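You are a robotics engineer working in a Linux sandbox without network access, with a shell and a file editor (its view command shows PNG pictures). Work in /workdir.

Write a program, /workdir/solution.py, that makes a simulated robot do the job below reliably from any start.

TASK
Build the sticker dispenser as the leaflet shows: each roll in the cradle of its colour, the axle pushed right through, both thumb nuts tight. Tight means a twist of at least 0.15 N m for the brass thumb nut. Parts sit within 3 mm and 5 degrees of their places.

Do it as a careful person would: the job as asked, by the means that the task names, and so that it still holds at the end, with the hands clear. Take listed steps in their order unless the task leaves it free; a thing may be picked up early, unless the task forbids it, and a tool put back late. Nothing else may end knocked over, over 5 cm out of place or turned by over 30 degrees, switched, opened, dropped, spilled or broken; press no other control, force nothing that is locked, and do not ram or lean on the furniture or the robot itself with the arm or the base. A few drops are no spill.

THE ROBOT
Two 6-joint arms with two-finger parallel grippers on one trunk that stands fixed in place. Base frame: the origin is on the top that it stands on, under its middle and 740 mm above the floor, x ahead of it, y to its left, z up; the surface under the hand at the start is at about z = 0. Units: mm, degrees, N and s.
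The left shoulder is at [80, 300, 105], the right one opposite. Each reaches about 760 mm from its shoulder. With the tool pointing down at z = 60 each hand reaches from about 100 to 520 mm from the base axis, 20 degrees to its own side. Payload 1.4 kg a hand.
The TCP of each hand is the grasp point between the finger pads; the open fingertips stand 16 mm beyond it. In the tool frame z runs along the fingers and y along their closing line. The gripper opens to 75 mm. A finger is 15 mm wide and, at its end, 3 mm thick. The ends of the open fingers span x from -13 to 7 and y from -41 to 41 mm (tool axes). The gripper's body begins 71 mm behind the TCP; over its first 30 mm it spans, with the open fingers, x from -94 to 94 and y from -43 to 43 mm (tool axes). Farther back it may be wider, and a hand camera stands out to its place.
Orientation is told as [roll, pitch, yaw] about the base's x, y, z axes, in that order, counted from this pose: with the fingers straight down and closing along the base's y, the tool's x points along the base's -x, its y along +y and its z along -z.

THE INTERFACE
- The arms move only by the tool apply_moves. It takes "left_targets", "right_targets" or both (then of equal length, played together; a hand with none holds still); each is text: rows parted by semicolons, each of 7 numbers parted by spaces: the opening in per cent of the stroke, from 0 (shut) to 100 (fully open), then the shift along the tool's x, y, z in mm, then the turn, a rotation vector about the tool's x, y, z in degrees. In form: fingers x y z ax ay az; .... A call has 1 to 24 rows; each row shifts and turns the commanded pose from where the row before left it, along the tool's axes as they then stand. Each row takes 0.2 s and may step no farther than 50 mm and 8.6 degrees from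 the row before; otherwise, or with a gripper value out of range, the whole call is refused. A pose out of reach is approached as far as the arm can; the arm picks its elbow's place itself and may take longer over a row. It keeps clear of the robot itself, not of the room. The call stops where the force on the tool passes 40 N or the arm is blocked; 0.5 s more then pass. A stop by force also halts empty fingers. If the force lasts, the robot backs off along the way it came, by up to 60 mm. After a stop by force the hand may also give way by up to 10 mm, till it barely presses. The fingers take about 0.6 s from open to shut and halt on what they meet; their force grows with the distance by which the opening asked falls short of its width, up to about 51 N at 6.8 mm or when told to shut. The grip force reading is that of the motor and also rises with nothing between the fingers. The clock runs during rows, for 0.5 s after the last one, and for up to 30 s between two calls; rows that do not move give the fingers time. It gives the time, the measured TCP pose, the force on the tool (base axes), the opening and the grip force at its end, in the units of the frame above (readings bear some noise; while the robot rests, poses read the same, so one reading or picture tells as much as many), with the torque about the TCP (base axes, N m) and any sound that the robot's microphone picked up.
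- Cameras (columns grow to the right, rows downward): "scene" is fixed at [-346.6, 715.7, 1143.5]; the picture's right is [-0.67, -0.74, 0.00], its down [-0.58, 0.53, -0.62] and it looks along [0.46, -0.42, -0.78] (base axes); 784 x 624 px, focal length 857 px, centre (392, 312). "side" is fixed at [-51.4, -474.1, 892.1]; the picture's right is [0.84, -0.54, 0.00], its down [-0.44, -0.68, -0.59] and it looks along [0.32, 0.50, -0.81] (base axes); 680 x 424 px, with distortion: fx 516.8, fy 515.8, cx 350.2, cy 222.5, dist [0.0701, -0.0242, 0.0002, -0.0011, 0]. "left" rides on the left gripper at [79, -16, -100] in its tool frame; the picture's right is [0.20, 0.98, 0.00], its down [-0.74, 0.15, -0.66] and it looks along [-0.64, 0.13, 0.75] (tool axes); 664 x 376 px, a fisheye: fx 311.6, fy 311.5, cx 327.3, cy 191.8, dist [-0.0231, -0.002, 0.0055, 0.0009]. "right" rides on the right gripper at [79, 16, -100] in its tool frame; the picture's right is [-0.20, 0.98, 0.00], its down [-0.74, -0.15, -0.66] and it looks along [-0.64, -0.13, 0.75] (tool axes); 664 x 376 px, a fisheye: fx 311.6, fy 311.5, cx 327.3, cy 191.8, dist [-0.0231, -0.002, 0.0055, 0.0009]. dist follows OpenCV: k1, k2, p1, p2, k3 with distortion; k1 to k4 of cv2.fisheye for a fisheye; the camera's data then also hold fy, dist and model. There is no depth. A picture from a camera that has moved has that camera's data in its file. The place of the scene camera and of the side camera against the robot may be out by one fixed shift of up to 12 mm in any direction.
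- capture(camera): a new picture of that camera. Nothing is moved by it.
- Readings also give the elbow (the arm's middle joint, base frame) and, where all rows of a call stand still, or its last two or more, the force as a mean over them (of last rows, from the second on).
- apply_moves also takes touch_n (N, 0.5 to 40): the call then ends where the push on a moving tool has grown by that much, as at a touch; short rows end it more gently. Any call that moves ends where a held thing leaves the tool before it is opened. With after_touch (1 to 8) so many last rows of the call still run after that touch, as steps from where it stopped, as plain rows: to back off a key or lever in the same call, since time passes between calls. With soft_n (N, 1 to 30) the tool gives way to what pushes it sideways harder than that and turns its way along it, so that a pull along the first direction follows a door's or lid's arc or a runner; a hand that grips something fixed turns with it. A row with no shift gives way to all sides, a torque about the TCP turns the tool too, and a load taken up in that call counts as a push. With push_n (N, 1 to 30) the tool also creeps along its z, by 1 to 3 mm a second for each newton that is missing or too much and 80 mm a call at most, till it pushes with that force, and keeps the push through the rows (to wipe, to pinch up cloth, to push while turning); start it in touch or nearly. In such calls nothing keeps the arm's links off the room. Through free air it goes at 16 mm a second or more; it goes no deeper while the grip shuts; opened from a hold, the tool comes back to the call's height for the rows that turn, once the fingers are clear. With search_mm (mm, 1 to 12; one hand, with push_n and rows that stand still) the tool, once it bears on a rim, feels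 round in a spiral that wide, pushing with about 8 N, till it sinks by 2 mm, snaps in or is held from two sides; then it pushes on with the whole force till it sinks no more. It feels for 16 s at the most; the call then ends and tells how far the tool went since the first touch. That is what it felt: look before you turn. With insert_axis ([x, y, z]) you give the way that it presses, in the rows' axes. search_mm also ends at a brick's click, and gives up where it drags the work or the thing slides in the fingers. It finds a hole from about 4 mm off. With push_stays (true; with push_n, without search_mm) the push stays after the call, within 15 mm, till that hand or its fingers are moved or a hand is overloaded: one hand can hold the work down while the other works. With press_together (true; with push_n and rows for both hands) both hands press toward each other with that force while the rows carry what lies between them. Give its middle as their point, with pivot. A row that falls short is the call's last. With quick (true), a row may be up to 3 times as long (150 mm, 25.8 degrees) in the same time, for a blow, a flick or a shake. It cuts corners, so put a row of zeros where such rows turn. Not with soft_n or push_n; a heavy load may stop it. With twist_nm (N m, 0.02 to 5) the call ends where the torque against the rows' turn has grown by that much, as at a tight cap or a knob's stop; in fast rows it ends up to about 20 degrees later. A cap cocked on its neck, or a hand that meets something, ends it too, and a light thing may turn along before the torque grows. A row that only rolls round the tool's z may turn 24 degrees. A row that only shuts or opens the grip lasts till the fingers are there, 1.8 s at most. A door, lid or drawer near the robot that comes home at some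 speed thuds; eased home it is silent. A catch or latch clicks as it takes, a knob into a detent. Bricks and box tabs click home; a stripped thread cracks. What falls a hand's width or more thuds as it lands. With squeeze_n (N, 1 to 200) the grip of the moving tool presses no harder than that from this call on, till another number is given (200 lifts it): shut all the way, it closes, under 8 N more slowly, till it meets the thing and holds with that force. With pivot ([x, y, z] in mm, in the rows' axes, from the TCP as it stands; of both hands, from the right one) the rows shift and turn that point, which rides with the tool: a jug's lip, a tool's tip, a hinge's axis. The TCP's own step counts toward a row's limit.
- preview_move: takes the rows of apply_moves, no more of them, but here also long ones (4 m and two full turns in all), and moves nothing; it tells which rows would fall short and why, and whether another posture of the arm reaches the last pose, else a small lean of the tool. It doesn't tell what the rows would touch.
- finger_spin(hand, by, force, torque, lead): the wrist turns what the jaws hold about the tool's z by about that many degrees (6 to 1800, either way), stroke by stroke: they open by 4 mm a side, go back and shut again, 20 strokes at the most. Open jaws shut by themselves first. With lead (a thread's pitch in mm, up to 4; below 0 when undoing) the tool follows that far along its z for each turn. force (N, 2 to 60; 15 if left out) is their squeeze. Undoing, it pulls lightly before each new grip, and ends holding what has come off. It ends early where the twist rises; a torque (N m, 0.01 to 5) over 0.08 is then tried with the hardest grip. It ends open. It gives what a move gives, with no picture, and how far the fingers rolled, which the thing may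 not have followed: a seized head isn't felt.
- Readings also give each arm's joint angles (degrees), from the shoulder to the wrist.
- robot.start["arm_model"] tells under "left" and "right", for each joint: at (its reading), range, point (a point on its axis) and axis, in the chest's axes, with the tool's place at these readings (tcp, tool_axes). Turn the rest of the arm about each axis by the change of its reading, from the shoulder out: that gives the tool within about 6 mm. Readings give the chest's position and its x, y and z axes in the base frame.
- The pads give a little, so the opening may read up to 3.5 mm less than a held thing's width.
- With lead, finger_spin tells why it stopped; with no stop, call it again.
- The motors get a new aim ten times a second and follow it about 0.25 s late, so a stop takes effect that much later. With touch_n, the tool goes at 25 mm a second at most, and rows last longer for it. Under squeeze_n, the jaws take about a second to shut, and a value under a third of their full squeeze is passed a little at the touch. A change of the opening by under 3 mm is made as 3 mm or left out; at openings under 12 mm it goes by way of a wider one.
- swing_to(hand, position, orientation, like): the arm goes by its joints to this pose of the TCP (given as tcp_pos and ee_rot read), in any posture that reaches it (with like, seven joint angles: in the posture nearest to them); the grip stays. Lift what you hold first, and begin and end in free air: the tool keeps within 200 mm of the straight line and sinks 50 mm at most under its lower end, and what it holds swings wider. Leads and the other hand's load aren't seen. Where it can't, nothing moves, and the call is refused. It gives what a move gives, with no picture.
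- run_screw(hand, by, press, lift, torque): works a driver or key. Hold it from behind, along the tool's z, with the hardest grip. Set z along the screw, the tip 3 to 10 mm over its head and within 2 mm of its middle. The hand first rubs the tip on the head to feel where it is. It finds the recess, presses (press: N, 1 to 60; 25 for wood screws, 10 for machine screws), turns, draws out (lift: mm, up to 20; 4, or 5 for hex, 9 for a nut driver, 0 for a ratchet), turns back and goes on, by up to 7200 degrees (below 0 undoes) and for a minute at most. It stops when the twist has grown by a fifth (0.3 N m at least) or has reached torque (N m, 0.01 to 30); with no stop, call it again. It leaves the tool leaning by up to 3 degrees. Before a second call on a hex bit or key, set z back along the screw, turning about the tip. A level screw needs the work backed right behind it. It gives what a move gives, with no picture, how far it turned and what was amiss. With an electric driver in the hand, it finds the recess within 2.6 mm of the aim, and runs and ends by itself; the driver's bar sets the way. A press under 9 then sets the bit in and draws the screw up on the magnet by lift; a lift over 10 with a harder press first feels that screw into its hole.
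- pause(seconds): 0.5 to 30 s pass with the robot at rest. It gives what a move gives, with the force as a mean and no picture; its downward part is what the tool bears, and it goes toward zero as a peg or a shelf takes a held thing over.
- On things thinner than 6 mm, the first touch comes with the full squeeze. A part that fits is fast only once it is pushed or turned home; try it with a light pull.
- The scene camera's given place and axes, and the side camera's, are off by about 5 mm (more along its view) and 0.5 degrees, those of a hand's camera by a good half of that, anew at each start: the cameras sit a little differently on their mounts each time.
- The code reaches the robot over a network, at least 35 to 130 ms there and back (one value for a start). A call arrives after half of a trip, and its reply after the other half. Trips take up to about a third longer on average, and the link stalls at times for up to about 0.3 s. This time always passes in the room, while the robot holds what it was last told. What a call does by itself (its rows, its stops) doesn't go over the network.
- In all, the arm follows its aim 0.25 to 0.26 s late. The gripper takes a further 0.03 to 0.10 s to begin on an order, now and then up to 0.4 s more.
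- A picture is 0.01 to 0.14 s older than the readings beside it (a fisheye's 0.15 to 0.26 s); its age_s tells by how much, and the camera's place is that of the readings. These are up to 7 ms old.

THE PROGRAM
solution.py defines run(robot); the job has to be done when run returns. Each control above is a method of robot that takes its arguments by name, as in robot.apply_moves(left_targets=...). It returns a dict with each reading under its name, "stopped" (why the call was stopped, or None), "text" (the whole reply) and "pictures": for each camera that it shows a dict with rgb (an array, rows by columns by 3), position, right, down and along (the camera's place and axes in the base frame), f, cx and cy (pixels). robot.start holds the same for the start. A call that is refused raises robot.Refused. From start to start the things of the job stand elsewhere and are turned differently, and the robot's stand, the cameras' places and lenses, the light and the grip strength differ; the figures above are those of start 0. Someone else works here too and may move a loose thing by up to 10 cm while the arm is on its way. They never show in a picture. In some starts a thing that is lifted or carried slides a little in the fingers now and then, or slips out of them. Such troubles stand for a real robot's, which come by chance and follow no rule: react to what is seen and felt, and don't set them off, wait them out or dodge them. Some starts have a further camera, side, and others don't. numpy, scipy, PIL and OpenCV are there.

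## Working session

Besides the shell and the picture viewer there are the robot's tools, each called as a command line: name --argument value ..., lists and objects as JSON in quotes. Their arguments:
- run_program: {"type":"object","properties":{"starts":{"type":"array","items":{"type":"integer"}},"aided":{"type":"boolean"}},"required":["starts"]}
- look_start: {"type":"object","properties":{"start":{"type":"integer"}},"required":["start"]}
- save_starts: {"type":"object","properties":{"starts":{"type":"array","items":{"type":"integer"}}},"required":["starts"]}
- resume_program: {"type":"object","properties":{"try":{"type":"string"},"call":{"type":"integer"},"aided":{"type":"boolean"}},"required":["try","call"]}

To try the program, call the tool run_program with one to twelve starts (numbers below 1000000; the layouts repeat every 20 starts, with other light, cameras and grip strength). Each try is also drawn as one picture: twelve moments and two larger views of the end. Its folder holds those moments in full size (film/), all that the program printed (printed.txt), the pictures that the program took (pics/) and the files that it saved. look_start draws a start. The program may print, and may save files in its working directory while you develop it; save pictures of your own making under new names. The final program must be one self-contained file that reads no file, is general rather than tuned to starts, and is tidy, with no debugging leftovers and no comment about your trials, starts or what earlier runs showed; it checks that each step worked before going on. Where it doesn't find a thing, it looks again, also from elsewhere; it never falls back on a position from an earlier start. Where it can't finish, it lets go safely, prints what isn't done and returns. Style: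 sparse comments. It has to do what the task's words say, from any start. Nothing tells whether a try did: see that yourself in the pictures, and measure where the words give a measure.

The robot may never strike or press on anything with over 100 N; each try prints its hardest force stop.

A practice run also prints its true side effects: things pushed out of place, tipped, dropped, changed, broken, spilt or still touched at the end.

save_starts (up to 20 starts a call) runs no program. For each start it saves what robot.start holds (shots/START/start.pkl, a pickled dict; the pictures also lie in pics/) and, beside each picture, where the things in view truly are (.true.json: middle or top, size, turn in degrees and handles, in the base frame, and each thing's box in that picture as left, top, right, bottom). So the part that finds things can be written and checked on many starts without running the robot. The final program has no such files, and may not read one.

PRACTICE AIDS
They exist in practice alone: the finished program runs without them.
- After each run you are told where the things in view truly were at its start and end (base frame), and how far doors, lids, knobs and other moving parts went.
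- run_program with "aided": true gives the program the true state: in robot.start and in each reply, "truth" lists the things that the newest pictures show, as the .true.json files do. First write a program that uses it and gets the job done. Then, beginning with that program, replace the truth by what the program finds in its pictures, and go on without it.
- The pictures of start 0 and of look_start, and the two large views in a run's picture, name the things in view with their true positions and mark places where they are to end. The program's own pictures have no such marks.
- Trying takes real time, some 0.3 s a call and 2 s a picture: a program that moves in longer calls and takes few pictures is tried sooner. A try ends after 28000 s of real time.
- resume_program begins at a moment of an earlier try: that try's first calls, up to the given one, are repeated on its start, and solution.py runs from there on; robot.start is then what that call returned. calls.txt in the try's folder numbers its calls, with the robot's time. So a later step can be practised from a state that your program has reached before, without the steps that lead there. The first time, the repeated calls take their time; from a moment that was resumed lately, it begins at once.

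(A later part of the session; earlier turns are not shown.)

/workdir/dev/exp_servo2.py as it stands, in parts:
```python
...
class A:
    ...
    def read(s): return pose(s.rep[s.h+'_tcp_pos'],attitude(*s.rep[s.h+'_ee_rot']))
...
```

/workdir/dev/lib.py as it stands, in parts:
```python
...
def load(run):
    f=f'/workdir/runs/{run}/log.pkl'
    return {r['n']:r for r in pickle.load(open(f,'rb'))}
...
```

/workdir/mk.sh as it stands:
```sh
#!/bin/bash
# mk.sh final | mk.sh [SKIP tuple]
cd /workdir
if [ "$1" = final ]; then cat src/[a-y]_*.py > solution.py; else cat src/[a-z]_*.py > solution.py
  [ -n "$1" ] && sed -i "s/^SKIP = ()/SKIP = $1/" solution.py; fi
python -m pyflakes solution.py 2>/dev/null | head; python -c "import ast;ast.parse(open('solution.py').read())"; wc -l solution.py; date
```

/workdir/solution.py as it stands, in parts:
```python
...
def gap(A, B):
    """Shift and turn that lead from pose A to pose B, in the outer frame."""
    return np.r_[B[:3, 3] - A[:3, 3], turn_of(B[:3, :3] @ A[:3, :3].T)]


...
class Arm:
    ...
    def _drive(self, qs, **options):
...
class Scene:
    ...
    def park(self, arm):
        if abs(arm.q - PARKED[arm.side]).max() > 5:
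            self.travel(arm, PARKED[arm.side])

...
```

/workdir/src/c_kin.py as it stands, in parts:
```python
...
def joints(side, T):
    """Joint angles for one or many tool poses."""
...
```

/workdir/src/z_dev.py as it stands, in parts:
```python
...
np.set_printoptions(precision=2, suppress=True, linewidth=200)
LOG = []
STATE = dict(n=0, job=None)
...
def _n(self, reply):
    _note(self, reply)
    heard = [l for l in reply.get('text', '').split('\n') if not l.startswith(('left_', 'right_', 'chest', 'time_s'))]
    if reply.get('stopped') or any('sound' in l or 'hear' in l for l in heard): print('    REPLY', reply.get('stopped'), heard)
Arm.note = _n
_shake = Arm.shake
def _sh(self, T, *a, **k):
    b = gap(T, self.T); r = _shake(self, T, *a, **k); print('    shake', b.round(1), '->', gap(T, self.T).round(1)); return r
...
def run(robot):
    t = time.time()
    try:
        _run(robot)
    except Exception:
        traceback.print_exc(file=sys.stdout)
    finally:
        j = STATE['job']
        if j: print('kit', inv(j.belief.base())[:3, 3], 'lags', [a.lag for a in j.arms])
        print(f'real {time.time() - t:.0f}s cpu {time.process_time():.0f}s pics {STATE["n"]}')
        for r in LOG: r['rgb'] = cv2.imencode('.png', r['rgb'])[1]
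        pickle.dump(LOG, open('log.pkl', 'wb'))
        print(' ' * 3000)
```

```bash
cd /workdir && head -40 runs/011_start1/printed.txt | sed 's/ ja \[[^]]*\]//'; echo; head -24 runs/011_start4/printed.txt | sed 's/ ja \[[^]]*\]//'
```

```text
right posture [ 35.   0. 100.  75.   0.   0.] z [ 263.3 -158.4  144.9] loads [-0.37 -0.37 -0.36 -0.  ]
  from 1 q-cmd [ 0.08 -0.46  0.67 -0.5   0.44  0.42] dz -1.0 [-1.7, 0.5, -1.1]
  from -1 q-cmd [-0.26  0.6  -0.27  0.47 -0.32 -0.34] dz -1.1 [4.4, 1.7, 2.7]
  from 1 q-cmd [ 0.17 -0.49  0.68 -0.39  0.25  0.53] dz -0.9 [-4.3, -2.7, -3.6]
  from -1 q-cmd [-0.43  0.4  -0.18  0.18 -0.2   0.03] dz -0.8 [2.3, 2.3, 2.0]
  shake 2.3 q-cmd [ 0.11  0.18 -0.04  0.27 -0.1  -0.01] dz -0.4
  shake 2.3 q-cmd [ 0.11  0.08  0.09  0.13 -0.02 -0.21] dz -0.6
  shake 4 q-cmd [ 0.12  0.19 -0.02  0.13 -0.01 -0.12] dz -0.6
right posture [35. 22. 66. 75. 10. 37.] z [383.2 -71.2 177.4] loads [ 2.83 -0.09  0.08  0.19]
  from 1 q-cmd [ 0.12 -0.48  0.08 -0.06  0.65  0.47] dz 2.9 [-5.9, -3.4, -3.4]
  from -1 q-cmd [-0.18  0.76 -0.23  0.35 -0.34 -0.35] dz -4.1 [5.6, 3.5, 2.6]
  from 1 q-cmd [ 0.23 -0.91  0.72 -0.5   0.49  0.24] dz 2.9 [-4.9, -2.8, -2.9]
  from -1 q-cmd [ 0.    0.84 -0.14  0.24 -0.45 -0.51] dz -5.0 [3.5, 1.3, 1.3]
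  shake 2.3 q-cmd [ 0.14  0.14  0.02  0.06 -0.2  -0.13] dz -1.0
  shake 2.3 q-cmd [ 0.09  0.28  0.16  0.   -0.05  0.05] dz -2.6
  shake 4 q-cmd [ 0.14 -0.01  0.32 -0.12 -0.05 -0.14] dz -1.4
right posture [35. 36. 46. 75. 10. 32.] z [438.8 -27.  176.6] loads [ 4.48 -0.1   0.23  0.15]
  from 1 q-cmd [ 0.34 -0.93  0.87 -0.49  0.34  0.25] dz 3.4 [-8.6, -5.9, -5.6]
  from -1 q-cmd [-0.06  0.81  0.09  0.34 -0.36 -0.3 ] dz -7.2 [-0.8, -2.0, -2.1]
  from 1 q-cmd [ 0.36 -1.26  1.43 -0.89  0.29  0.37] dz 3.5 [-7.0, -3.4, -4.4]
  from -1 q-cmd [-0.15  0.38  0.82 -0.17 -0.31 -0.27] dz -7.0 [2.8, 1.4, 0.3]
  shake 2.3 q-cmd [ 0.11 -0.19  0.36 -0.04 -0.18 -0.18] dz -0.3
  shake 2.3 q-cmd [ 0.01 -0.09  0.22  0.02 -0.14 -0.08] dz -0.4
  shake 4 q-cmd [ 0.21  0.18  0.21  0.15 -0.12 -0.17] dz -2.6
right posture [35. 44. 34. 69. 15. 28.] z [479.4  20.6 185.4] loads [5.45 0.03 0.5  0.07]
  from 1 q-cmd [ 0.17 -0.93  0.71 -0.47  0.47  0.41] dz 5.2 [-6.8, -3.9, -3.4]
  from -1 q-cmd [-0.15  0.83 -0.02  0.39 -0.4  -0.65] dz -8.1 [8.8, 5.4, 3.2]
  from 1 q-cmd [ 0.44 -0.83  0.39 -0.34  0.06  0.25] dz 5.8 [1.9, 1.0, 2.3]
  from -1 q-cmd [-0.27  0.6   0.51 -0.15 -0.18 -0.47] dz -8.0 [6.8, 3.7, 3.2]
  shake 2.3 q-cmd [ 0.15 -0.11 -0.47  0.38 -0.26 -0.11] dz 2.9
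  shake 2.3 q-cmd [ 0.13  0.37 -0.4   0.28 -0.09 -0.04] dz -1.5
  shake 4 q-cmd [-0.01  0.57 -0.22  0.17 -0.04 -0.  ] dz -4.1
right posture [35. 40. 55. 35. 15. 28.] z [536.   61.9 152.2] loads [5.89 0.88 0.94 0.05]
  from 1 q-cmd [ 0.31 -0.18 -0.74  0.18  0.27  0.09] dz 6.7 [-7.8, -5.5, -4.3]
  from -1 q-cmd [-0.15  1.59 -0.97  1.29 -0.49 -0.49] dz -12.9 [8.0, 4.0, 2.7]
  from 1 q-cmd [ 0.19 -0.72  0.1  -0.03  0.46  0.46] dz 6.9 [-6.2, -4.0, -2.3]
  from -1 q-cmd [-0.14  1.41 -0.94  0.63 -0.43 -0.36] dz -9.4 [6.3, 3.6, 1.0]
  shake 2.3 q-cmd [ 0.1   0.48 -0.08  0.27 -0.19  0.04] dz -5.0
  shake 2.3 q-cmd [ 0.19  0.3  -0.2   0.38 -0.32 -0.03] dz -2.7
  shake 4 q-cmd [ 0.08  0.34 -0.31  0.42 -0.17 -0.06] dz -2.4

right posture [ 35.   0. 100.  75.   0.   0.] z [ 264.7 -156.6  146.6] loads [-0.37 -0.37 -0.36 -0.  ]
  from 1 q-cmd [ 0.23 -0.23  0.34 -0.3   0.43  0.37] dz -0.5 [-4.0, -0.5, -2.7]
  from -1 q-cmd [-0.06  0.9  -0.82  0.73 -0.55 -0.63] dz -0.0 [3.0, 1.8, 1.3]
  from 1 q-cmd [ 0.01 -0.64  0.8  -0.25  0.56  0.69] dz -0.7 [-3.0, -1.1, -3.3]
  from -1 q-cmd [-0.08  0.49 -0.55  0.57 -0.56 -0.72] dz 0.5 [2.7, 1.4, 1.5]
  shake 2.3 q-cmd [ 0.11  0.08 -0.08 -0.01 -0.1  -0.01] dz -0.0
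  shake 2.3 q-cmd [-0.05  0.2  -0.05  0.15  0.1  -0.05] dz -0.5
  shake 4 q-cmd [ 0.04  0.03 -0.02  0.09 -0.   -0.03] dz -0.0
right posture [35. 22. 66. 75. 10. 37.] z [385.8 -69.8 178.6] loads [ 2.83 -0.09  0.08  0.19]
  from 1 q-cmd [ 0.28 -0.3  -0.11  0.06  0.26  0.35] dz 2.6 [-9.8, -5.3, -6.9]
  from -1 q-cmd [-0.23  1.1  -0.33  0.41 -0.45 -0.34] dz -5.9 [4.6, 2.0, 0.8]
  from 1 q-cmd [ 0.29 -0.6   0.16 -0.07  0.24  0.31] dz 3.3 [-5.4, -3.3, -3.2]
  from -1 q-cmd [-0.29  1.11 -0.64  0.63 -0.54 -0.1 ] dz -4.6 [5.0, 2.1, 1.8]
  shake 2.3 q-cmd [ 0.    0.38 -0.12  0.2  -0.03  0.14] dz -2.0
  shake 2.3 q-cmd [-0.01  0.34 -0.24  0.15 -0.15  0.01] dz -1.1
  shake 4 q-cmd [ 0.06  0.19 -0.36  0.35 -0.05  0.13] dz 0.3
right posture [35. 36. 46. 75. 10. 32.] z [440.  -27.4 177.2] loads [ 4.48 -0.1   0.23  0.15]
  from 1 q-cmd [ 0.29 -0.48 -0.5   0.09  0.25  0.49] dz 6.3 [-5.3, -2.0, -2.3]
  from -1 q-cmd [-0.02  1.65 -1.2   0.87 -0.45 -0.59] dz -7.8 [6.5, 3.3, 3.7]
  from 1 q-cmd [ 0.45 -0.59  0.52 -0.46  0.19  0.25] dz 2.5 [-5.5, -4.1, -4.2]
  from -1 q-cmd [-0.18  0.93 -0.28  0.32 -0.23 -0.44] dz -6.2 [11.2, 8.0, 6.3]
  shake 2.3 q-cmd [ 0.    0.25 -0.32  0.39 -0.03  0.15] dz -0.7
  shake 2.3 q-cmd [ 0.08  0.38 -0.16  0.12 -0.01 -0.01] dz -2.3
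  shake 4 q-cmd [ 0.08  0.55 -0.66  0.54 -0.06  0.01] dz -1.5
```

```bash
cd /workdir && cat > dev/exp_sag.py <<'E'

np.set_printoptions(precision=2, suppress=True, linewidth=200)
def run(robot):
    sc = Scene(robot)
    for arm in sc.arms: sc.park(arm)
    arm = sc.arms[1]
    def go(qs):
        try: arm._drive(qs)
        except Trouble as t: print('TROUBLE', t)
        print('   ', qs[-1], 'q-cmd', arm.q - qs[-1], gap(arm.command, arm.reading), [l for l in arm.reply['text'].split('\n') if not l.startswith(('left_', 'right_', 'chest', 'time', 'right joints allow'))], [k for k in arm.reply if not k.startswith(('left_', 'right_'))])
    for j1 in (35, 57):
        home = np.array([j1, 22, 66, 75, 10, 37.])
        go(list(np.linspace(arm.q, home, 12)))
        for q in ([0, 46, 34, 69, 15, 28], [0, 48, 30, 69, 15, 28], [0, 50, 26, 69, 15, 28], [0, 52, 22, 69, 15, 28]):
            q = np.array(q, float); q[0] = j1
            print('posture', q)
            go(list(np.linspace(arm.q, q, 8)) + [q])
            sizes = np.r_[np.linspace(2.3, 0.4, 11) * (-1.0) ** np.arange(11), 0]
            go([q + k * arm.SHAKE * (arm.lag + 0.05) for k in sizes])
            go(list(np.linspace(arm.q, home, 8)))
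            go([home + k * arm.SHAKE * (arm.lag + 0.05) for k in sizes])
E
cat src/[a-i]_*.py dev/exp_sag.py > solution.py
```

```text
(no output)
```

run_program --starts '[1]'

```text
start 1: the program ran to its end; ended at 96 s after 38 calls; force stops 0; side effects: none; picture: runs/012_start1/film.png
truly, at the start (base frame, mm): divider plate middle [390.0, 490.0, 36.0], turned 0.0 degrees; divider plate middle [390.0, 451.0, 36.0], turned 0.0 degrees; divider plate middle [390.0, 412.0, 36.0], turned 0.0 degrees; divider plate middle [390.0, 373.0, 36.0], turned 0.0 degrees; divider plate middle [390.0, 334.0, 36.0], turned 0.0 degrees; divider plate middle [390.0, 295.0, 36.0], turned 0.0 degrees; divider plate middle [390.0, 256.0, 36.0], turned 0.0 degrees; purple sticker roll middle [482.0, -213.0, 40.0], turned -4.0 degrees; yellow sticker roll middle [315.0, -135.0, 40.0], turned -90.0 degrees; green sticker roll middle [474.0, -317.0, 40.0], turned -177.0 degrees; blue sticker roll middle [366.0, -76.0, 40.0], turned 85.0 degrees; red sticker roll middle [315.0, -305.0, 40.0], turned -90.0 degrees; orange sticker roll middle [322.0, -250.0, 40.0], turned -122.0 degrees; steel axle middle [460.0, 80.0, 28.0], turned -90.0 degrees; peel bar middle [250.0, 375.0, 27.0], turned -90.0 degrees; brass thumb nut middle [230.0, -180.0, 18.0], turned -90.0 degrees
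truly, at the end (base frame, mm): divider plate middle [390.0, 490.0, 36.0], turned 0.0 degrees; divider plate middle [390.0, 451.0, 36.0], turned 0.0 degrees; divider plate middle [390.0, 412.0, 36.0], turned 0.0 degrees; divider plate middle [390.0, 373.0, 36.0], turned 0.0 degrees; divider plate middle [390.0, 334.0, 36.0], turned 0.0 degrees; divider plate middle [390.0, 295.0, 36.0], turned 0.0 degrees; divider plate middle [390.0, 256.0, 36.0], turned 0.0 degrees; yellow sticker roll middle [315.0, -135.0, 40.0], turned -90.0 degrees; green sticker roll middle [474.0, -317.0, 40.0], turned -177.0 degrees; blue sticker roll middle [366.0, -76.0, 40.0], turned 85.0 degrees; red sticker roll middle [315.0, -305.0, 40.0], turned -90.0 degrees; steel axle middle [460.0, 80.0, 28.0], turned -90.0 degrees; peel bar middle [250.0, 375.0, 27.0], turned -90.0 degrees; brass thumb nut middle [230.0, -180.0, 18.0], turned -90.0 degrees; brass thumb nut middle [215.0, -219.0, 18.0], turned 76.0 degrees; dispenser base middle [317.0, 80.0, 32.0], turned -90.0 degrees
ion', 'chest axes', 'pictures']
    [57. 22. 66. 75. 10. 37.] q-cmd [-0.09  0.62 -0.06 -0.64  0.41 -0.46] [ 1.19  3.32 -3.44  0.28  0.44 -0.4 ] [] ['stopped', 'text', 'time_s', "right joints allow a turn about the tool's z of", 'chest position', 'chest axes', 'pictures']
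    [57. 22. 66. 75. 10. 37.] q-cmd [ 0.07 -0.03  0.22 -0.   -0.23  0.02] [-0.21 -0.68 -0.84 -0.27 -0.09  0.03] [] ['stopped', 'text', 'time_s', "right joints allow a turn about the tool's z of", 'chest position', 'chest axes', 'pictures']
posture [57. 50. 26. 69. 15. 28.]
    [57. 50. 26. 69. 15. 28.] q-cmd [ 0.03 -1.42  1.66 -0.35 -0.29  0.47] [-0.98 -3.11  4.18 -0.08 -0.54  0.24] [] ['stopped', 'text', 'time_s', "right joints allow a turn about the tool's z of", 'chest position', 'chest axes', 'pictures']
    [57. 50. 26. 69. 15. 28.] q-cmd [ 0.07 -0.56  1.23 -0.59 -0.1  -0.07] [-0.68 -0.31 -0.82 -0.1   0.01 -0.04] [] ['stopped', 'text', 'time_s', "right joints allow a turn about the tool's z of", 'chest position', 'chest axes', 'pictures']
    [57. 22. 66. 75. 10. 37.] q-cmd [-0.11  0.76 -0.15 -0.85  0.54 -0.2 ] [ 1.89  4.62 -3.74  0.49  0.37 -0.14] [] ['stopped', 'text', 'time_s', "right joints allow a turn about the tool's z of", 'chest position', 'chest axes', 'pictures']
    [57. 22. 66. 75. 10. 37.] q-cmd [ 0.19 -0.05  0.25 -0.08 -0.31 -0.01] [-0.61 -0.18 -0.84 -0.26 -0.18  0.09] [] ['stopped', 'text', 'time_s', "right joints allow a turn about the tool's z of", 'chest position', 'chest axes', 'pictures']
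posture [57. 52. 22. 69. 15. 28.]
    [57. 52. 22. 69. 15. 28.] q-cmd [ 0.06 -0.22 -0.65  0.57 -0.56  0.14] [ 0.25 -1.67  4.6  -0.   -0.63 -0.17] [] ['stopped', 'text', 'time_s', "right joints allow a turn about the tool's z of", 'chest position', 'chest axes', 'pictures']
    [57. 52. 22. 69. 15. 28.] q-cmd [ 0.12 -0.46  0.99 -0.64 -0.28 -0.01] [-0.15  0.43 -0.2  -0.02 -0.24 -0.06] [] ['stopped', 'text', 'time_s', "right joints allow a turn about the tool's z of", 'chest position', 'chest axes', 'pictures']
    [57. 22. 66. 75. 10. 37.] q-cmd [ 0.12  0.85 -0.28 -0.69  0.18 -0.47] [ 1.09  4.72 -3.84  0.2   0.24 -0.27] [] ['stopped', 'text', 'time_s', "right joints allow a turn about the tool's z of", 'chest position', 'chest axes', 'pictures']
    [57. 22. 66. 75. 10. 37.] q-cmd [ 0.15  0.24  0.21 -0.14 -0.23 -0.03] [-0.21  0.42 -2.54 -0.38 -0.01  0.06] [] ['stopped', 'text', 'time_s', "right joints allow a turn about the tool's z of", 'chest position', 'chest axes', 'pictures']
```

```bash
cd /workdir && python - <<'E'
p='src/z_dev.py'; s=open(p).read()
s=s.replace("""    heard = [l for l in reply.get('text', '').split('\\n') if not l.startswith(('left_', 'right_', 'chest', 'time_s'))]
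    if reply.get('stopped') or any('sound' in l or 'hear' in l for l in heard): print('    REPLY', reply.get('stopped'), heard)
""","""    heard = [l for l in reply.get('text', '').split('\\n') if l and not l.startswith(('left_', 'right_', 'chest', 'time_s', 'left joints allow', 'right joints allow', 'stops so far'))]
    if reply.get('stopped') or heard: print('    REPLY', reply.get('stopped'), heard)
    if hasattr(self, 'command'): CALLS.append(dict(side=self.side, t=reply['time_s'], cmd=joints(self.side, self.command), q=self.q, gap=gap(self.command, self.reading), droop=self.droop.copy(), lag=self.lag.copy(), heading=self.heading.copy(), part=self.part and self.part.name, F=reply[self.side + '_contact_force'], ja=reply[self.side + '_joint angles'], by=sys._getframe(3).f_code.co_name))
""")
s=s.replace("LOG = []","LOG, CALLS = [], []")
s=s.replace("        pickle.dump(LOG, open('log.pkl', 'wb'))","        pickle.dump(LOG, open('log.pkl', 'wb')); pickle.dump(CALLS, open('calls.pkl', 'wb'))")
open(p,'w').write(s)
E
./mk.sh "('plate','yellow','blue','red','orange','axle')"
```

```text
1709 solution.py
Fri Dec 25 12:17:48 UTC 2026
```

run_program --starts '[1,2,18]'

```text
start 1: the program ran to its end; ended at 535 s after 159 calls; force stops 0; side effects: none; picture: runs/013_start1/film.png
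truly, at the start (base frame, mm): divider plate middle [390.0, 490.0, 36.0], turned 0.0 degrees; divider plate middle [390.0, 451.0, 36.0], turned 0.0 degrees; divider plate middle [390.0, 412.0, 36.0], turned 0.0 degrees; divider plate middle [390.0, 373.0, 36.0], turned 0.0 degrees; divider plate middle [390.0, 334.0, 36.0], turned 0.0 degrees; divider plate middle [390.0, 295.0, 36.0], turned 0.0 degrees; divider plate middle [390.0, 256.0, 36.0], turned 0.0 degrees; purple sticker roll middle [482.0, -213.0, 40.0], turned -4.0 degrees; yellow sticker roll middle [315.0, -135.0, 40.0], turned -90.0 degrees; green sticker roll middle [474.0, -317.0, 40.0], turned -177.0 degrees; blue sticker roll middle [366.0, -76.0, 40.0], turned 85.0 degrees; red sticker roll middle [315.0, -305.0, 40.0], turned -90.0 degrees; orange sticker roll middle [322.0, -250.0, 40.0], turned -122.0 degrees; steel axle middle [460.0, 80.0, 28.0], turned -90.0 degrees; peel bar middle [250.0, 375.0, 27.0], turned -90.0 degrees; brass thumb nut middle [230.0, -180.0, 18.0], turned -90.0 degrees
truly, at the end (base frame, mm): divider plate middle [390.0, 490.0, 36.0], turned 0.0 degrees; divider plate middle [390.0, 451.0, 36.0], turned 0.0 degrees; divider plate middle [390.0, 412.0, 36.0], turned 0.0 degrees; divider plate middle [390.0, 373.0, 36.0], turned 0.0 degrees; divider plate middle [390.0, 334.0, 36.0], turned 0.0 degrees; divider plate middle [390.0, 295.0, 36.0], turned 0.0 degrees; divider plate middle [390.0, 256.0, 36.0], turned 0.0 degrees; purple sticker roll middle [331.0, 165.0, 58.0], turned 89.0 degrees; yellow sticker roll middle [315.0, -135.0, 40.0], turned -90.0 degrees; green sticker roll middle [330.0, 98.0, 58.0], turned -90.0 degrees; blue sticker roll middle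 [366.0, -76.0, 40.0], turned 85.0 degrees; red sticker roll middle [315.0, -305.0, 40.0], turned -90.0 degrees; orange sticker roll middle [322.0, -250.0, 40.0], turned -122.0 degrees; steel axle middle [460.0, 80.0, 28.0], turned -90.0 degrees; peel bar middle [269.0, 81.0, 41.0], turned 90.0 degrees; brass thumb nut middle [268.0, -34.0, 55.0], turned -162.0 degrees

start 2: the program ran to its end; ended at 569 s after 164 calls; force stops 0; side effects: none; picture: runs/013_start2/film.png
truly, at the start (base frame, mm): divider plate middle [390.0, 440.0, 36.0], turned 0.0 degrees; divider plate middle [390.0, 401.0, 36.0], turned 0.0 degrees; divider plate middle [390.0, 362.0, 36.0], turned 0.0 degrees; divider plate middle [390.0, 323.0, 36.0], turned 0.0 degrees; divider plate middle [390.0, 284.0, 36.0], turned 0.0 degrees; divider plate middle [390.0, 245.0, 36.0], turned 0.0 degrees; divider plate middle [390.0, 206.0, 36.0], turned 0.0 degrees; purple sticker roll middle [412.0, -309.0, 40.0], turned 112.0 degrees; yellow sticker roll middle [332.0, -156.0, 40.0], turned -176.0 degrees; green sticker roll middle [425.0, -355.0, 40.0], turned -90.0 degrees; blue sticker roll middle [380.0, -171.0, 40.0], turned 178.0 degrees; red sticker roll middle [352.0, -401.0, 40.0], turned 64.0 degrees; orange sticker roll middle [347.0, -295.0, 40.0], turned -25.0 degrees; steel axle middle [460.0, 30.0, 28.0], turned -90.0 degrees; peel bar middle [250.0, 325.0, 27.0], turned -90.0 degrees; brass thumb nut middle [230.0, -230.0, 18.0], turned -90.0 degrees
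truly, at the end (base frame, mm): divider plate middle [390.0, 440.0, 36.0], turned 0.0 degrees; divider plate middle [390.0, 401.0, 36.0], turned 0.0 degrees; divider plate middle [390.0, 362.0, 36.0], turned 0.0 degrees; divider plate middle [390.0, 323.0, 36.0], turned 0.0 degrees; divider plate middle [390.0, 284.0, 36.0], turned 0.0 degrees; divider plate middle [390.0, 245.0, 36.0], turned 0.0 degrees; divider plate middle [390.0, 206.0, 36.0], turned 0.0 degrees; purple sticker roll middle [329.0, 115.0, 58.0], turned -90.0 degrees; yellow sticker roll middle [332.0, -156.0, 40.0], turned -176.0 degrees; green sticker roll middle [330.0, 48.0, 58.0], turned 90.0 degrees; blue sticker roll middle [380.0, -171.0, 40.0], turned 178.0 degrees; red sticker roll middle [352.0, -402.0, 40.0], turned 64.0 degrees; orange sticker roll middle [347.0, -295.0, 40.0], turned -25.0 degrees; steel axle middle [460.0, 30.0, 28.0], turned -90.0 degrees; peel bar middle [267.0, 31.0, 41.0], turned 90.0 degrees; brass thumb nut middle [268.0, 144.0, 55.0], turned -41.0 degrees

start 18: the program ran to its end; ended at 452 s after 157 calls; force stops 0; side effects: none; picture: runs/013_start18/film.png
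truly, at the start (base frame, mm): divider plate middle [390.0, 390.0, 36.0], turned 0.0 degrees; divider plate middle [390.0, 351.0, 36.0], turned 0.0 degrees; divider plate middle [390.0, 312.0, 36.0], turned 0.0 degrees; divider plate middle [390.0, 273.0, 36.0], turned 0.0 degrees; divider plate middle [390.0, 234.0, 36.0], turned 0.0 degrees; divider plate middle [390.0, 195.0, 36.0], turned 0.0 degrees; divider plate middle [390.0, 156.0, 36.0], turned 0.0 degrees; purple sticker roll middle [473.0, -319.0, 40.0], turned -149.0 degrees; yellow sticker roll middle [361.0, -240.0, 40.0], turned -14.0 degrees; green sticker roll middle [437.0, -379.0, 40.0], turned -57.0 degrees; blue sticker roll middle [426.0, -208.0, 40.0], turned -52.0 degrees; red sticker roll middle [257.0, -385.0, 40.0], turned -106.0 degrees; orange sticker roll middle [322.0, -349.0, 40.0], turned -177.0 degrees; steel axle middle [460.0, -20.0, 28.0], turned -90.0 degrees; peel bar middle [250.0, 275.0, 27.0], turned -90.0 degrees; brass thumb nut middle [230.0, -280.0, 18.0], turned -90.0 degrees
truly, at the end (base frame, mm): divider plate middle [390.0, 390.0, 36.0], turned 0.0 degrees; divider plate middle [390.0, 351.0, 36.0], turned 0.0 degrees; divider plate middle [390.0, 312.0, 36.0], turned 0.0 degrees; divider plate middle [390.0, 273.0, 36.0], turned 0.0 degrees; divider plate middle [390.0, 234.0, 36.0], turned 0.0 degrees; divider plate middle [390.0, 195.0, 36.0], turned 0.0 degrees; divider plate middle [390.0, 156.0, 36.0], turned 0.0 degrees; purple sticker roll middle [329.0, 64.0, 58.0], turned -91.0 degrees; yellow sticker roll middle [361.0, -240.0, 40.0], turned -14.0 degrees; green sticker roll middle [330.0, -2.0, 58.0], turned 91.0 degrees; blue sticker roll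 middle [426.0, -208.0, 40.0], turned -52.0 degrees; red sticker roll middle [257.0, -385.0, 40.0], turned -106.0 degrees; orange sticker roll middle [322.0, -349.0, 40.0], turned -177.0 degrees; steel axle middle [460.0, -20.0, 28.0], turned -90.0 degrees; peel bar middle [269.0, -21.0, 41.0], turned -90.0 degrees; brass thumb nut middle [268.0, 94.0, 55.0], turned -45.0 degrees
```

```bash
cd /workdir && cat > dev/calls.py <<'E'
import pickle,sys,numpy as np
np.set_printoptions(precision=1,suppress=True,linewidth=200)
C=pickle.load(open(f'/workdir/runs/{sys.argv[1]}/calls.pkl','rb'))
for c in C:
    if float(sys.argv[2])<=c['t']<=float(sys.argv[3]):
        print(f"{c['t']:.0f} {c['side'][0]} {c['by']:8s}",c['q'].round(0).astype(int),'q-cmd',c['q']-c['cmd'],'gap',c['gap'],'droop',c['droop'][1:4],(c['part'] or '')[:3])
E
grep -n "PLAN\|REPLY" runs/013_start1/printed.txt | cut -c1-250; python dev/calls.py 013_start1 40 150
```

```text
25:PLAN purple roll right cost 2.0 final w 55 z [ 0.49 -0.03 -0.87] [ 0.    0.5  -0.87] 0.1s
52:PLAN green roll right cost 0.9 final w 55 z [ 0.33  0.01 -0.94] [ 0.    0.34 -0.94] 0.1s
76:PLAN peel bar left cost 1.1 final w 20 z [ 0.  0. -1.] [ 0.  0. -1.] 0.1s
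109:PLAN thumb nut 1 right cost 0.2 via [-112. -160.   18.] w 22 z [ 0.01 -0.01 -1.  ] [ 0.  0. -1.] 0.6s
131:PLAN thumb nut 1 left cost 1.9 final w 22 z [ 0. -0. -1.] [ 0.  0. -1.] 0.1s
153:    REPLY the arm has no room for the strokes ['fingers rolled: 63.0', 'strokes: 4', 'stopped: the arm has no room for the strokes']
157:    REPLY None ['fingers rolled: 2.0', 'strokes: 2']
161:    REPLY the grip shut on nothing ['fingers rolled: 2.0', 'strokes: 2', 'stopped: the grip shut on nothing']
165:    REPLY the jaws are shut, and hold nothing ['fingers rolled: 0.0', 'strokes: 0', 'stopped: the jaws are shut, and hold nothing']
172:PLAN thumb nut 2 right cost 1.9 final w 22 z [-0.01  0.01 -1.  ] [ 0.  0. -1.] 0.1s
197:    REPLY None ['fingers rolled: 123.0', 'strokes: 5']
201:    REPLY the arm has no room for the strokes ['fingers rolled: 3.0', 'strokes: 3', 'stopped: the arm has no room for the strokes']
205:    REPLY the grip shut on nothing ['fingers rolled: 2.0', 'strokes: 2', 'stopped: the grip shut on nothing']
209:    REPLY the jaws are shut, and hold nothing ['fingers rolled: 0.0', 'strokes: 0', 'stopped: the jaws are shut, and hold nothing']
41 r follow   [ 14  15 100  37  -9 -17] q-cmd [ 0.3 -0.6  0.5  0.6 -0.2  0.4] gap [-5.   0.3  0.5 -0.5  0.5  0.6] droop [0. 0. 0.] 
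43 r follow   [ 14  21 101  30  -9 -16] q-cmd [ 0.3 -0.5 -0.8  1.1 -0.3 -0.5] gap [ 0.2  1.4  6.2  0.  -0.2 -0.4] droop [0. 0. 0.] 
45 r g        [ 14  21 101  29  -9 -16] q-cmd [ 0.3 -0.4 -0.3  0.3 -0.3 -0.2] gap [ 1.   1.5  4.5 -0.  -0.5 -0.1] droop [0. 0. 0.] 
47 r follow   [ 13  20  98  35  -9 -16] q-cmd [ 0.2  1.2  0.6 -0.2 -0.4 -0.2] gap [ -3.    0.2 -11.6  -0.6   1.5  -0.1] droop [0. 0. 0.] pur
53 r follow   [57 52 33 71 15 28] q-cmd [-0.2  0.6 -0.4  1.5 -0.2 -0.2] gap [-0.6 -5.2 -5.  -1.5  0.8 -0.5] droop [0. 0. 0.] pur
53 r follow   [57 52 32 71 15 28] q-cmd [-0.2  0.6 -0.5  1.5 -0.2 -0.2] gap [-0.6 -5.2 -4.9 -1.5  0.8 -0.5] droop [0. 0. 0.] pur
55 r follow   [57 50 40 65 15 28] q-cmd [-0.3  1.2 -0.1  0.9 -0.4  0.2] gap [  1.6  -4.7 -11.3  -1.9   0.7  -0.3] droop [0. 0. 0.] pur
56 r follow   [58 50 39 65 15 27] q-cmd [-0.2  0.8 -0.3  0.5 -0.4  0.2] gap [ 2.4 -2.6 -6.6 -1.   0.2 -0.2] droop [0. 0. 0.] pur
59 r shake    [58 50 40 65 15 27] q-cmd [ 0.1 -0.1  0.8 -0.3 -0.1 -0. ] gap [-1.2 -0.7 -2.9 -0.4  0.1  0. ] droop [0. 0. 0.] pur
62 r shake    [57 50 39 65 15 27] q-cmd [ 0.   0.3  0.3  0.2 -0.1  0.1] gap [-0.8 -1.2 -4.5 -0.7  0.3  0. ] droop [-0.1  0.4 -0.1] pur
65 r shake    [57 50 39 65 15 27] q-cmd [-0.   0.4  0.6 -0.1  0.  -0. ] gap [-0.4 -1.2 -6.5 -0.7  0.5 -0.1] droop [0.1 0.3 0. ] pur
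66 r follow   [57 50 39 65 15 27] q-cmd [-0.   0.3  1.4 -0.7  0.1 -0.3] gap [-1.  -1.1 -9.4 -0.8  0.8 -0.2] droop [ 0.2  0.5 -0.1] pur
70 r follow   [57 48 53 53 15 27] q-cmd [-0.1  1.1 -1.3  1.3  0.2 -0.2] gap [-0.2 -1.1 -3.8 -0.8  0.8 -0.2] droop [ 0.2  0.5 -0.1] pur
72 r g        [57 48 53 53 15 27] q-cmd [-0.2  1.1 -1.3  1.3  0.3 -0.2] gap [ 0.2 -1.5 -4.1 -0.8  0.9 -0.3] droop [ 0.2  0.5 -0.1] 
74 r follow   [56 44 53 58 16 29] q-cmd [ 0.3  1.7 -0.  -0.  -0.4 -0.4] gap [ -1.8   1.  -15.   -1.6   0.8  -0.2] droop [ 0.2  0.5 -0.1] 
80 r follow   [-2 20 90 50  0  3] q-cmd [ 0.2 -0.8 -0.4  0.5  0.2  0.2] gap [ 0.3  1.8  6.9  0.1 -0.7  0.4] droop [ 0.2  0.5 -0.1] 
81 r follow   [-2 20 90 50  0  3] q-cmd [ 0.2 -0.8 -0.4  0.5  0.2  0.2] gap [ 0.2  1.7  6.9  0.1 -0.7  0.4] droop [ 0.2  0.5 -0.1] 
82 r follow   [-2 21 91 48  0  4] q-cmd [-0.1 -0.7 -0.1  0.3  0.1 -0.3] gap [-0.3  0.2  5.1  0.2 -0.5 -0.3] droop [ 0.2  0.5 -0.1] 
85 r follow   [-2 24 93 42  0  4] q-cmd [-0.2 -0.9 -0.1  0.2  0.1  0.1] gap [ 0.3 -0.9  6.6  0.  -0.8  0. ] droop [ 0.2  0.5 -0.1] 
86 r follow   [-2 25 93 42  0  4] q-cmd [-0.2 -0.7  0.2 -0.1  0.1  0.4] gap [ 0.3 -1.5  4.2 -0.  -0.6  0.2] droop [ 0.2  0.5 -0.1] 
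87 r g        [-2 25 93 42  0  3] q-cmd [-0.2 -0.7  0.2 -0.1 -0.  -0.1] gap [ 0.3 -1.2  4.1 -0.  -0.6 -0.3] droop [ 0.2  0.5 -0.1] 
89 r follow   [-2 24 89 47  0  3] q-cmd [-0.1  0.9  1.2 -0.7  0.2  0.3] gap [ -3.6  -0.7 -12.1   0.1   1.5   0.1] droop [ 0.2  0.5 -0.1] gre
94 r follow   [55 43 44 74 11 32] q-cmd [-0.2 -0.3 -0.2  0.2 -0.2 -0.5] gap [ 1.3 -1.6  3.1  0.1 -0.1 -0.7] droop [ 0.2  0.5 -0.1] gre
96 r follow   [55 43 49 71 11 32] q-cmd [-0.3  1.3 -0.5  0.4 -0.3 -0.4] gap [ 2.5 -1.6 -8.4 -1.1  0.6 -0.7] droop [ 0.2  0.5 -0.1] gre
99 r shake    [55 42 49 71 11 32] q-cmd [ 0.1  0.2 -0.   0.1 -0.1 -0.1] gap [-0.8  0.1 -1.7 -0.3  0.1 -0. ] droop [ 0.2  0.5 -0.1] gre
102 r shake    [55 43 49 71 11 32] q-cmd [-0.   0.6 -0.6  0.4 -0.1 -0.1] gap [ 0.4 -0.1 -2.5 -0.4  0.2 -0.1] droop [0.2 0.2 0. ] gre
106 r follow   [55 41 62 59 11 32] q-cmd [ 0.   1.  -1.6  1.4  0.  -0.1] gap [-0.3  0.2 -0.9 -0.7  0.5 -0. ] droop [ 0.4 -0.2  0.2] gre
108 r g        [55 41 62 59 11 32] q-cmd [ 0.1  1.  -1.6  1.5 -0.  -0.1] gap [-0.4  0.1 -1.1 -0.8  0.5 -0. ] droop [ 0.4 -0.2  0.2] 
111 r follow   [54 39 58 66 11 33] q-cmd [ 0.3  1.5  0.1 -0.4 -0.2 -0.6] gap [ -1.    1.9 -12.6  -1.2   0.8  -0.4] droop [ 0.4 -0.2  0.2] 
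116 r follow   [-20 -21  95  80   0   0] q-cmd [ 0.4  0.4 -0.3 -0.5  0.2  0.1] gap [ 4.2  0.6  0.5  0.  -0.4  0.5] droop [ 0.4 -0.2  0.2] 
119 l follow   [ 33  -9 125  63  -2  56] q-cmd [-0.3 -0.3 -0.7  0.5  0.4 -0.6] gap [ 0.6  0.8  3.3  0.6 -0.1 -0.9] droop [0. 0. 0.] 
121 l follow   [ 34  -8 128  60  -2  56] q-cmd [-0.4 -0.2 -0.6  0.4  0.3  0.1] gap [ 1.5  0.2  3.   0.4 -0.2 -0.3] droop [0. 0. 0.] 
123 l follow   [ 34  -6 133  53  -2  56] q-cmd [-0.4 -0.2 -0.8  0.6  0.3  0.4] gap [ 2.1  0.6  3.6  0.4 -0.1  0. ] droop [0. 0. 0.] 
124 l g        [ 34  -6 133  53  -2  56] q-cmd [-0.3 -0.3 -0.7  0.5  0.2  0.4] gap [ 2.1  0.5  3.5  0.4 -0.2  0. ] droop [0. 0. 0.] 
126 l follow   [ 34  -8 128  59  -2  56] q-cmd [-0.2  1.   0.4 -0.4  0.2  0.2] gap [-0.9 -1.  -5.  -0.4  0.9 -0.1] droop [0. 0. 0.] pee
132 l follow   [-41  10  97  72  -2 -25] q-cmd [ 0.4 -0.6  0.8 -0.2 -0.2  0.4] gap [-1.7  3.  -0.7 -0.1  0.2  0.9] droop [0. 0. 0.] pee
134 l follow   [-52  14 101  64  -2 -38] q-cmd [ 0.2 -0.4 -0.5  0.3 -0.1  0.7] gap [ 1.  -0.8  4.  -0.5 -0.3  0.9] droop [0. 0. 0.] pee
138 r follow   [ 61 -47 143  31   2 -81] q-cmd [-0.4  0.8 -0.8  0.5 -0.1  0.3] gap [ 2.4  0.3  1.  -0.5 -0.  -0.3] droop [ 0.4 -0.2  0.2] 
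140 l follow   [-52  15 103  61  -3 -38] q-cmd [ 0.3 -0.3 -0.2  0.2 -0.1  0. ] gap [ 0.9  0.4  2.4 -0.3 -0.1  0.3] droop [0. 0. 0.] pee
141 l follow   [-52  15 103  61  -2 -38] q-cmd [ 0.1  0.1  0.3  0.1 -0.2 -0.3] gap [-0.9  1.7 -1.6  0.3  0.4 -0.2] droop [0. 0. 0.] pee
144 l shake    [-52  15 103  61  -2 -38] q-cmd [ 0.2  0.3  0.1 -0.  -0.2 -0.1] gap [-0.2  0.9 -2.1  0.2  0.4  0.1] droop [0. 0. 0.] pee
147 l shake    [-52  15 103  61  -2 -38] q-cmd [ 0.1  0.3  0.1 -0.1 -0.1 -0.1] gap [ 0.4  0.3 -1.7  0.1  0.2  0. ] droop [ 0.2  0.1 -0. ] pee
150 l follow   [-52  15 106  57  -2 -38] q-cmd [ 0.  -0.9 -0.7  0.7  0.1 -0.2] gap [ 1.6 -1.2  7.  -0.6 -0.6 -0.2] droop [ 0.2  0.1 -0.1] pee
```

```bash
cd /workdir && awk '/PLAN peel/{f=1} f' runs/013_start18/printed.txt | grep -v "REPLY" | cut -c1-420 | head -90
```

```text
PLAN peel bar left cost 1.1 final w 20 z [ 0.  0. -1.] [ 0.  0. -1.] 0.0s
  [100] travel right [-20. -20.  95.  80.   0.   0.] err [-2.   1.7  1.2 -0.3 -0.5 -0. ]
  [105] travel left [-21. -16. 130.  64.   1. -66.] err [-0.7  0.3 -1.4 -0.1  0.6  0.1]
[105] pic 17 left kit 0.73/303 [ 2.34  0.82  1.03  0.51 -0.12  0.28] 
  refit peel bar ok 0.85 n163 [-80.1 294.3  26.1] off 295.2 mm 0.5 deg
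    line err [-0.8 -0.4 -0.4 -0.1  0.3 -0.2] F [2.7, 0.4, 1.1]
    line err [-1.  -0.7 -0.4 -0.1  0.2 -0.2] F [-0.3, 0.9, 1.6]
    opening 0 -> 19.3 52.6
    line err [-0.5 -0.4 -0.2  0.1  0.3 -0.2] F [4.2, 1.9, -2.4]
  [116] travel left [-62.  32.  74.  71.   0. -25.] err [-1.   0.  -5.6  0.4  0.4  0. ]
[116] pic 18 left kit 0.86/409 [-0.51  0.35 -1.    0.26 -0.17 -0.04] 
  held peel bar 0.90/104 v1 at [-1.7 -2.5 23.9  0.8  0.3  0.2] hold [-2.3 -0.1  2.3]
  [121] travel right [ 83. -27. 130.  53. -37. -69.] err [ 0.9  0.   1.   0.2  0.1 -0.2]
[121] pic 19 right kit 0.66/771 [-0.37  0.72  1.06  0.14 -0.12  0.28] 
  watch True
[121] pic 20 left kit 0.87/414 [-0.19  0.12 -0.19  0.02 -0.01 -0.01] 
[121] pic 21 right kit 0.65/762 [ 0.03 -0.08  0.01  0.   -0.01  0.05] 
  held peel bar 0.85/368 v2 at [-1.9 -0.6 23.8  0.3 -0.1  0.1] hold [-0.5 -0.1  2.2]
    line err [-0.8 -0.3  0.1  0.1  0.1 -0.1] F [0.4, -0.9, 1.9]
    shake [-0.8 -0.3  0.1  0.1  0.1 -0.1] -> [-0.2  0.  -3.1  0.3  0.2  0.1]
    shake [-0.2  0.  -3.1  0.3  0.2  0.1] -> [ 0.1  1.6 -1.2  0.3  0.2  0.2]
    shake [ 0.1  1.6 -1.2  0.3  0.2  0.2] -> [-0.3  0.4  0.3  0.1  0.3  0.1]
[132] pic 22 left kit 0.83/368 [-0.57 -1.25 -0.16 -0.14 -0.06 -0.15] 
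[132] pic 23 right kit 0.63/671 [ 0.03 -0.24 -0.38 -0.11  0.09  0.02] 
  held peel bar 0.86/371 v2 at [-0.9  0.7 18.2 -0.2  0.1 -0.1] hold [ 1.  -0.1  2.1]
    shake [-0.9  0.8  0.3 -0.2  0.1 -0.1] -> [-0.6  0.9  0.4  0.   0.1  0. ]
    shake [-0.6  0.9  0.4  0.   0.1  0. ] -> [-0.1 -0.1  0.5 -0.1  0.  -0.1]
[138] pic 24 left kit 0.86/384 [ 0.04 -0.04 -0.07 -0.02  0.02  0.03] 
[138] pic 25 right kit 0.63/684 [-0.02 -0.23 -0.49 -0.14  0.09 -0.  ] 
  held peel bar 0.90/386 v2 at [-0.1  0.2 18.6 -0.1 -0.  -0.1] hold [ 1.3 -0.2  1.9]
    line err [-0.2 -0.5  4.  -0.5 -0.2 -0.2] F [0.2, -0.6, 1.9]
[140] pic 26 left kit 0.87/307 [ 0.4   0.32  0.28 -0.04 -0.02  0.1 ] 
[140] pic 27 right kit 0.66/714 [-0.05 -0.22 -0.47 -0.13  0.08 -0.01] 
  held peel bar 0.88/356 v2 at [ 0.2  0.1  0.8 -0.5 -0.5 -0.1] hold [ 1.6 -0.2  1.9]
    opening 28 -> 28.3 0.0
    line err [ 0.2 -0.  -2.   0.1  0.1  0.1] F [-0.7, 0.8, -2.3]
[144] pic 28 left kit 0.87/494 [-0.48 -0.73 -0.73 -0.05  0.01 -0.12] 
  refit peel bar ok 0.89 n163 [-61.7   0.7  40.8] off 1.0 mm 0.5 deg
PLAN thumb nut 1 right cost 0.1 via [-112.    0.   18.] w 22 z [-0.  0. -1.] [ 0.  0. -1.] 0.2s
  [150] travel left [ 20. -20.  95.  80.   0.   0.] err [-2.8  1.1  2.   0.5  0.2 -0.1]
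  [153] travel right [  3. -10. 126.  65.   3.  -4.] err [-0.1 -0.3  0.9 -0.  -0.3  0.1]
[153] pic 29 right kit 0.70/597 [ 0.15 -0.04 -0.04 -0.07  0.04  0.07] 
  refit thumb nut 1 ok 0.72 n68 [ -99.9 -259.9   17.7] off 377.1 mm 0.1 deg
    line err [-0.7 -0.2  0.5  0.  -0.3  0.3] F [-1.2, -2.1, 0.2]
    opening 0 -> 21.0 26.3
    line err [ 0.6  0.7  1.6  0.2 -0.2 -0. ] F [0.0, -2.0, -5.3]
  [164] travel right [61. 22. 95. 64.  3. 13.] err [-0.7  1.   1.8  0.6  0.5 -0.1]
[164] pic 30 right kit 0.71/487 [ 0.4  -0.49 -0.09 -0.08 -0.05 -0.14] 
  held thumb nut 1 0.76/39 v1 at [ -50.1 -112.5   -5.     0.8    0.3   -0. ] hold [-1.6 -0.  11.7]
    line err [ 1.   1.7  2.6  0.8 -0.2 -0. ] F [0.0, -0.3, 1.5]
    shake [ 1.   1.7  2.6  0.8 -0.2 -0. ] -> [ 0.6  0.8  1.1  0.2 -0.1 -0. ]
[169] pic 31 right kit 0.72/433 [ 0.17  0.23 -0.28  0.04  0.03 -0.04] 
  held thumb nut 1 0.67/34 v1 at [ -49.3 -113.1  -17.3    0.3   -0.1   -0. ] hold [-1.4 -0.  11.4]
    line err [ 0.8  0.7  2.4  0.7 -0.2 -0.1] F [-0.9, 0.2, 2.5]
[171] pic 32 right kit 0.67/353 [-0.22 -0.15  0.34 -0.13 -0.02  0.07] 
  held thumb nut 1 0.56/28 v1 at [ -49.4 -113.4  -31.1    0.5   -0.3   -0. ] hold [-1.3 -0.  11.3]
    opening 34 -> 33.8 0.0
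    line err [ 0.2 -0.6 -1.3 -0.2  0.2 -0. ] F [0.6, -0.7, -2.2]
[174] pic 33 right kit 0.69/473 [ 0.38 -0.14 -0.32 -0.01 -0.01 -0.11] 
  refit thumb nut 1 ok 0.66 n63 [-111.4    0.4   17.3] off 127.7 mm 0.7 deg
PLAN thumb nut 1 left cost 2.3 final w 22 z [ 0.    0.01 -1.  ] [ 0.  0. -1.] 0.1s
  [179] travel right [-20. -20.  95.  80.   0.   0.] err [-1.9  1.1  2.  -0.3 -0.3 -0.1]
  [183] travel left [-70.  26.  83.  68.   0. -32.] err [ 2.5 -3.1  3.9 -0.9 -0.5 -0.1]
[183] pic 34 left kit 0.80/493 [ 0.39  0.57 -0.    0.1  -0.03  0.12] 
  refit thumb nut 1 ok 0.79 n73 [-111.5   -0.    17.6] off 128.1 mm 0.5 deg
    line err [-0.1 -1.3  1.9 -0.2 -0.4 -0.3] F [0.7, -1.8, 2.8]
    line err [-0.4 -1.2  3.5 -0.2 -0.5 -0.3] F [0.0, -0.2, 2.0]
    line err [ 0.6 -0.7  3.1 -0.3 -0.5 -0.1] F [0.8, -3.5, 2.5]
    opening 0 -> 21.0 21.2
    line err [ 1.1 -0.5 -1.9  0.2  0.1  0.1] F [-2.4, 3.6, -4.2]
  [195] travel left [-50.  12.  99.  66.  -0. -22.] err [-0.7 -0.  -1.3  0.1 -0.  -0.2]
[195] pic 35 left kit 0.78/455 [-0.82 -0.81  0.04  0.1  -0.06 -0.28] 
  held thumb nut 1 0.59/31 v1 at [-1.6 -0.7 25.3 -0.  -0.1 -0. ] hold [ 0.6 -0.  12.6]
    line err [ 1.4  0.7  1.2 -0.3 -0.3  0.1] F [-0.7, -0.7, 0.7]
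    shake [ 1.4  0.7  1.2 -0.3 -0.3  0.1] -> [ 0.7 -0.1 -0.2  0.1 -0.2 -0. ]
    shake [ 0.7 -0.1 -0.2  0.1 -0.2 -0. ] -> [ 0.5 -0.4  0.1 -0.1 -0.1  0. ]
    shake [ 0.5 -0.4  0.1 -0.1 -0.1  0. ] -> [ 0.3 -0.4  0.1  0.1  0.   0.1]
[205] pic 36 left kit 0.79/421 [ 0.26 -0.5  -0.2  -0.09 -0.03  0.07] 
  held thumb nut 1 0.74/39 v1 at [ 0.6 -0.9 13.4 -0.2 -0.   0. ] hold [ 0.6 -0.1 12.5]
    shake [ 0.6 -0.8  0.1 -0.2 -0.   0.2] -> [ 0.5 -0.2  0.2  0.  -0.1 -0. ]
    shake [ 0.5 -0.2  0.2  0.  -0.1 -0. ] -> [ 0.3  0.4 -0.2 -0.   0.1  0.2]
[211] pic 37 left kit 0.74/379 [-0.98 -0.45 -0.18  0.06  0.05 -0.2 ] 
  held thumb nut 1 0.71/38 v1 at [-0.8  0.  13.2  0.   0.2 -0. ] hold [ 0.7 -0.1 12.4]
    shake [-0.6 -0.1 -0.1 -0.   0.2 -0. ] -> [-0.1  0.9  0.1  0.   0.1  0.2]
    shake [-0.1  0.9  0.1  0.   0.1  0.2] -> [-0.   0.1 -0.2  0.1  0.1 -0.2]
[217] pic 38 left kit 0.74/384 [-0.35 -0.38 -0.21 -0.03  0.02  0.  ] 
  held thumb nut 1 0.71/38 v1 at [-0.4 -0.3 13.   0.1  0.1 -0. ] hold [ 0.7 -0.1 12.4]
    line err [-0.1 -0.   0.7 -0.1 -0.1 -0.1] F [1.0, -1.2, 2.3]
[220] pic 39 left kit 0.75/376 [-0.21 -0.05  0.26  0.   -0.   -0.04] 
  held thumb nut 1 0.80/42 v1 at [-0.3  0.   6.5  0.2 -0.1 -0. ] hold [ 0.8 -0.1 12.2]
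```

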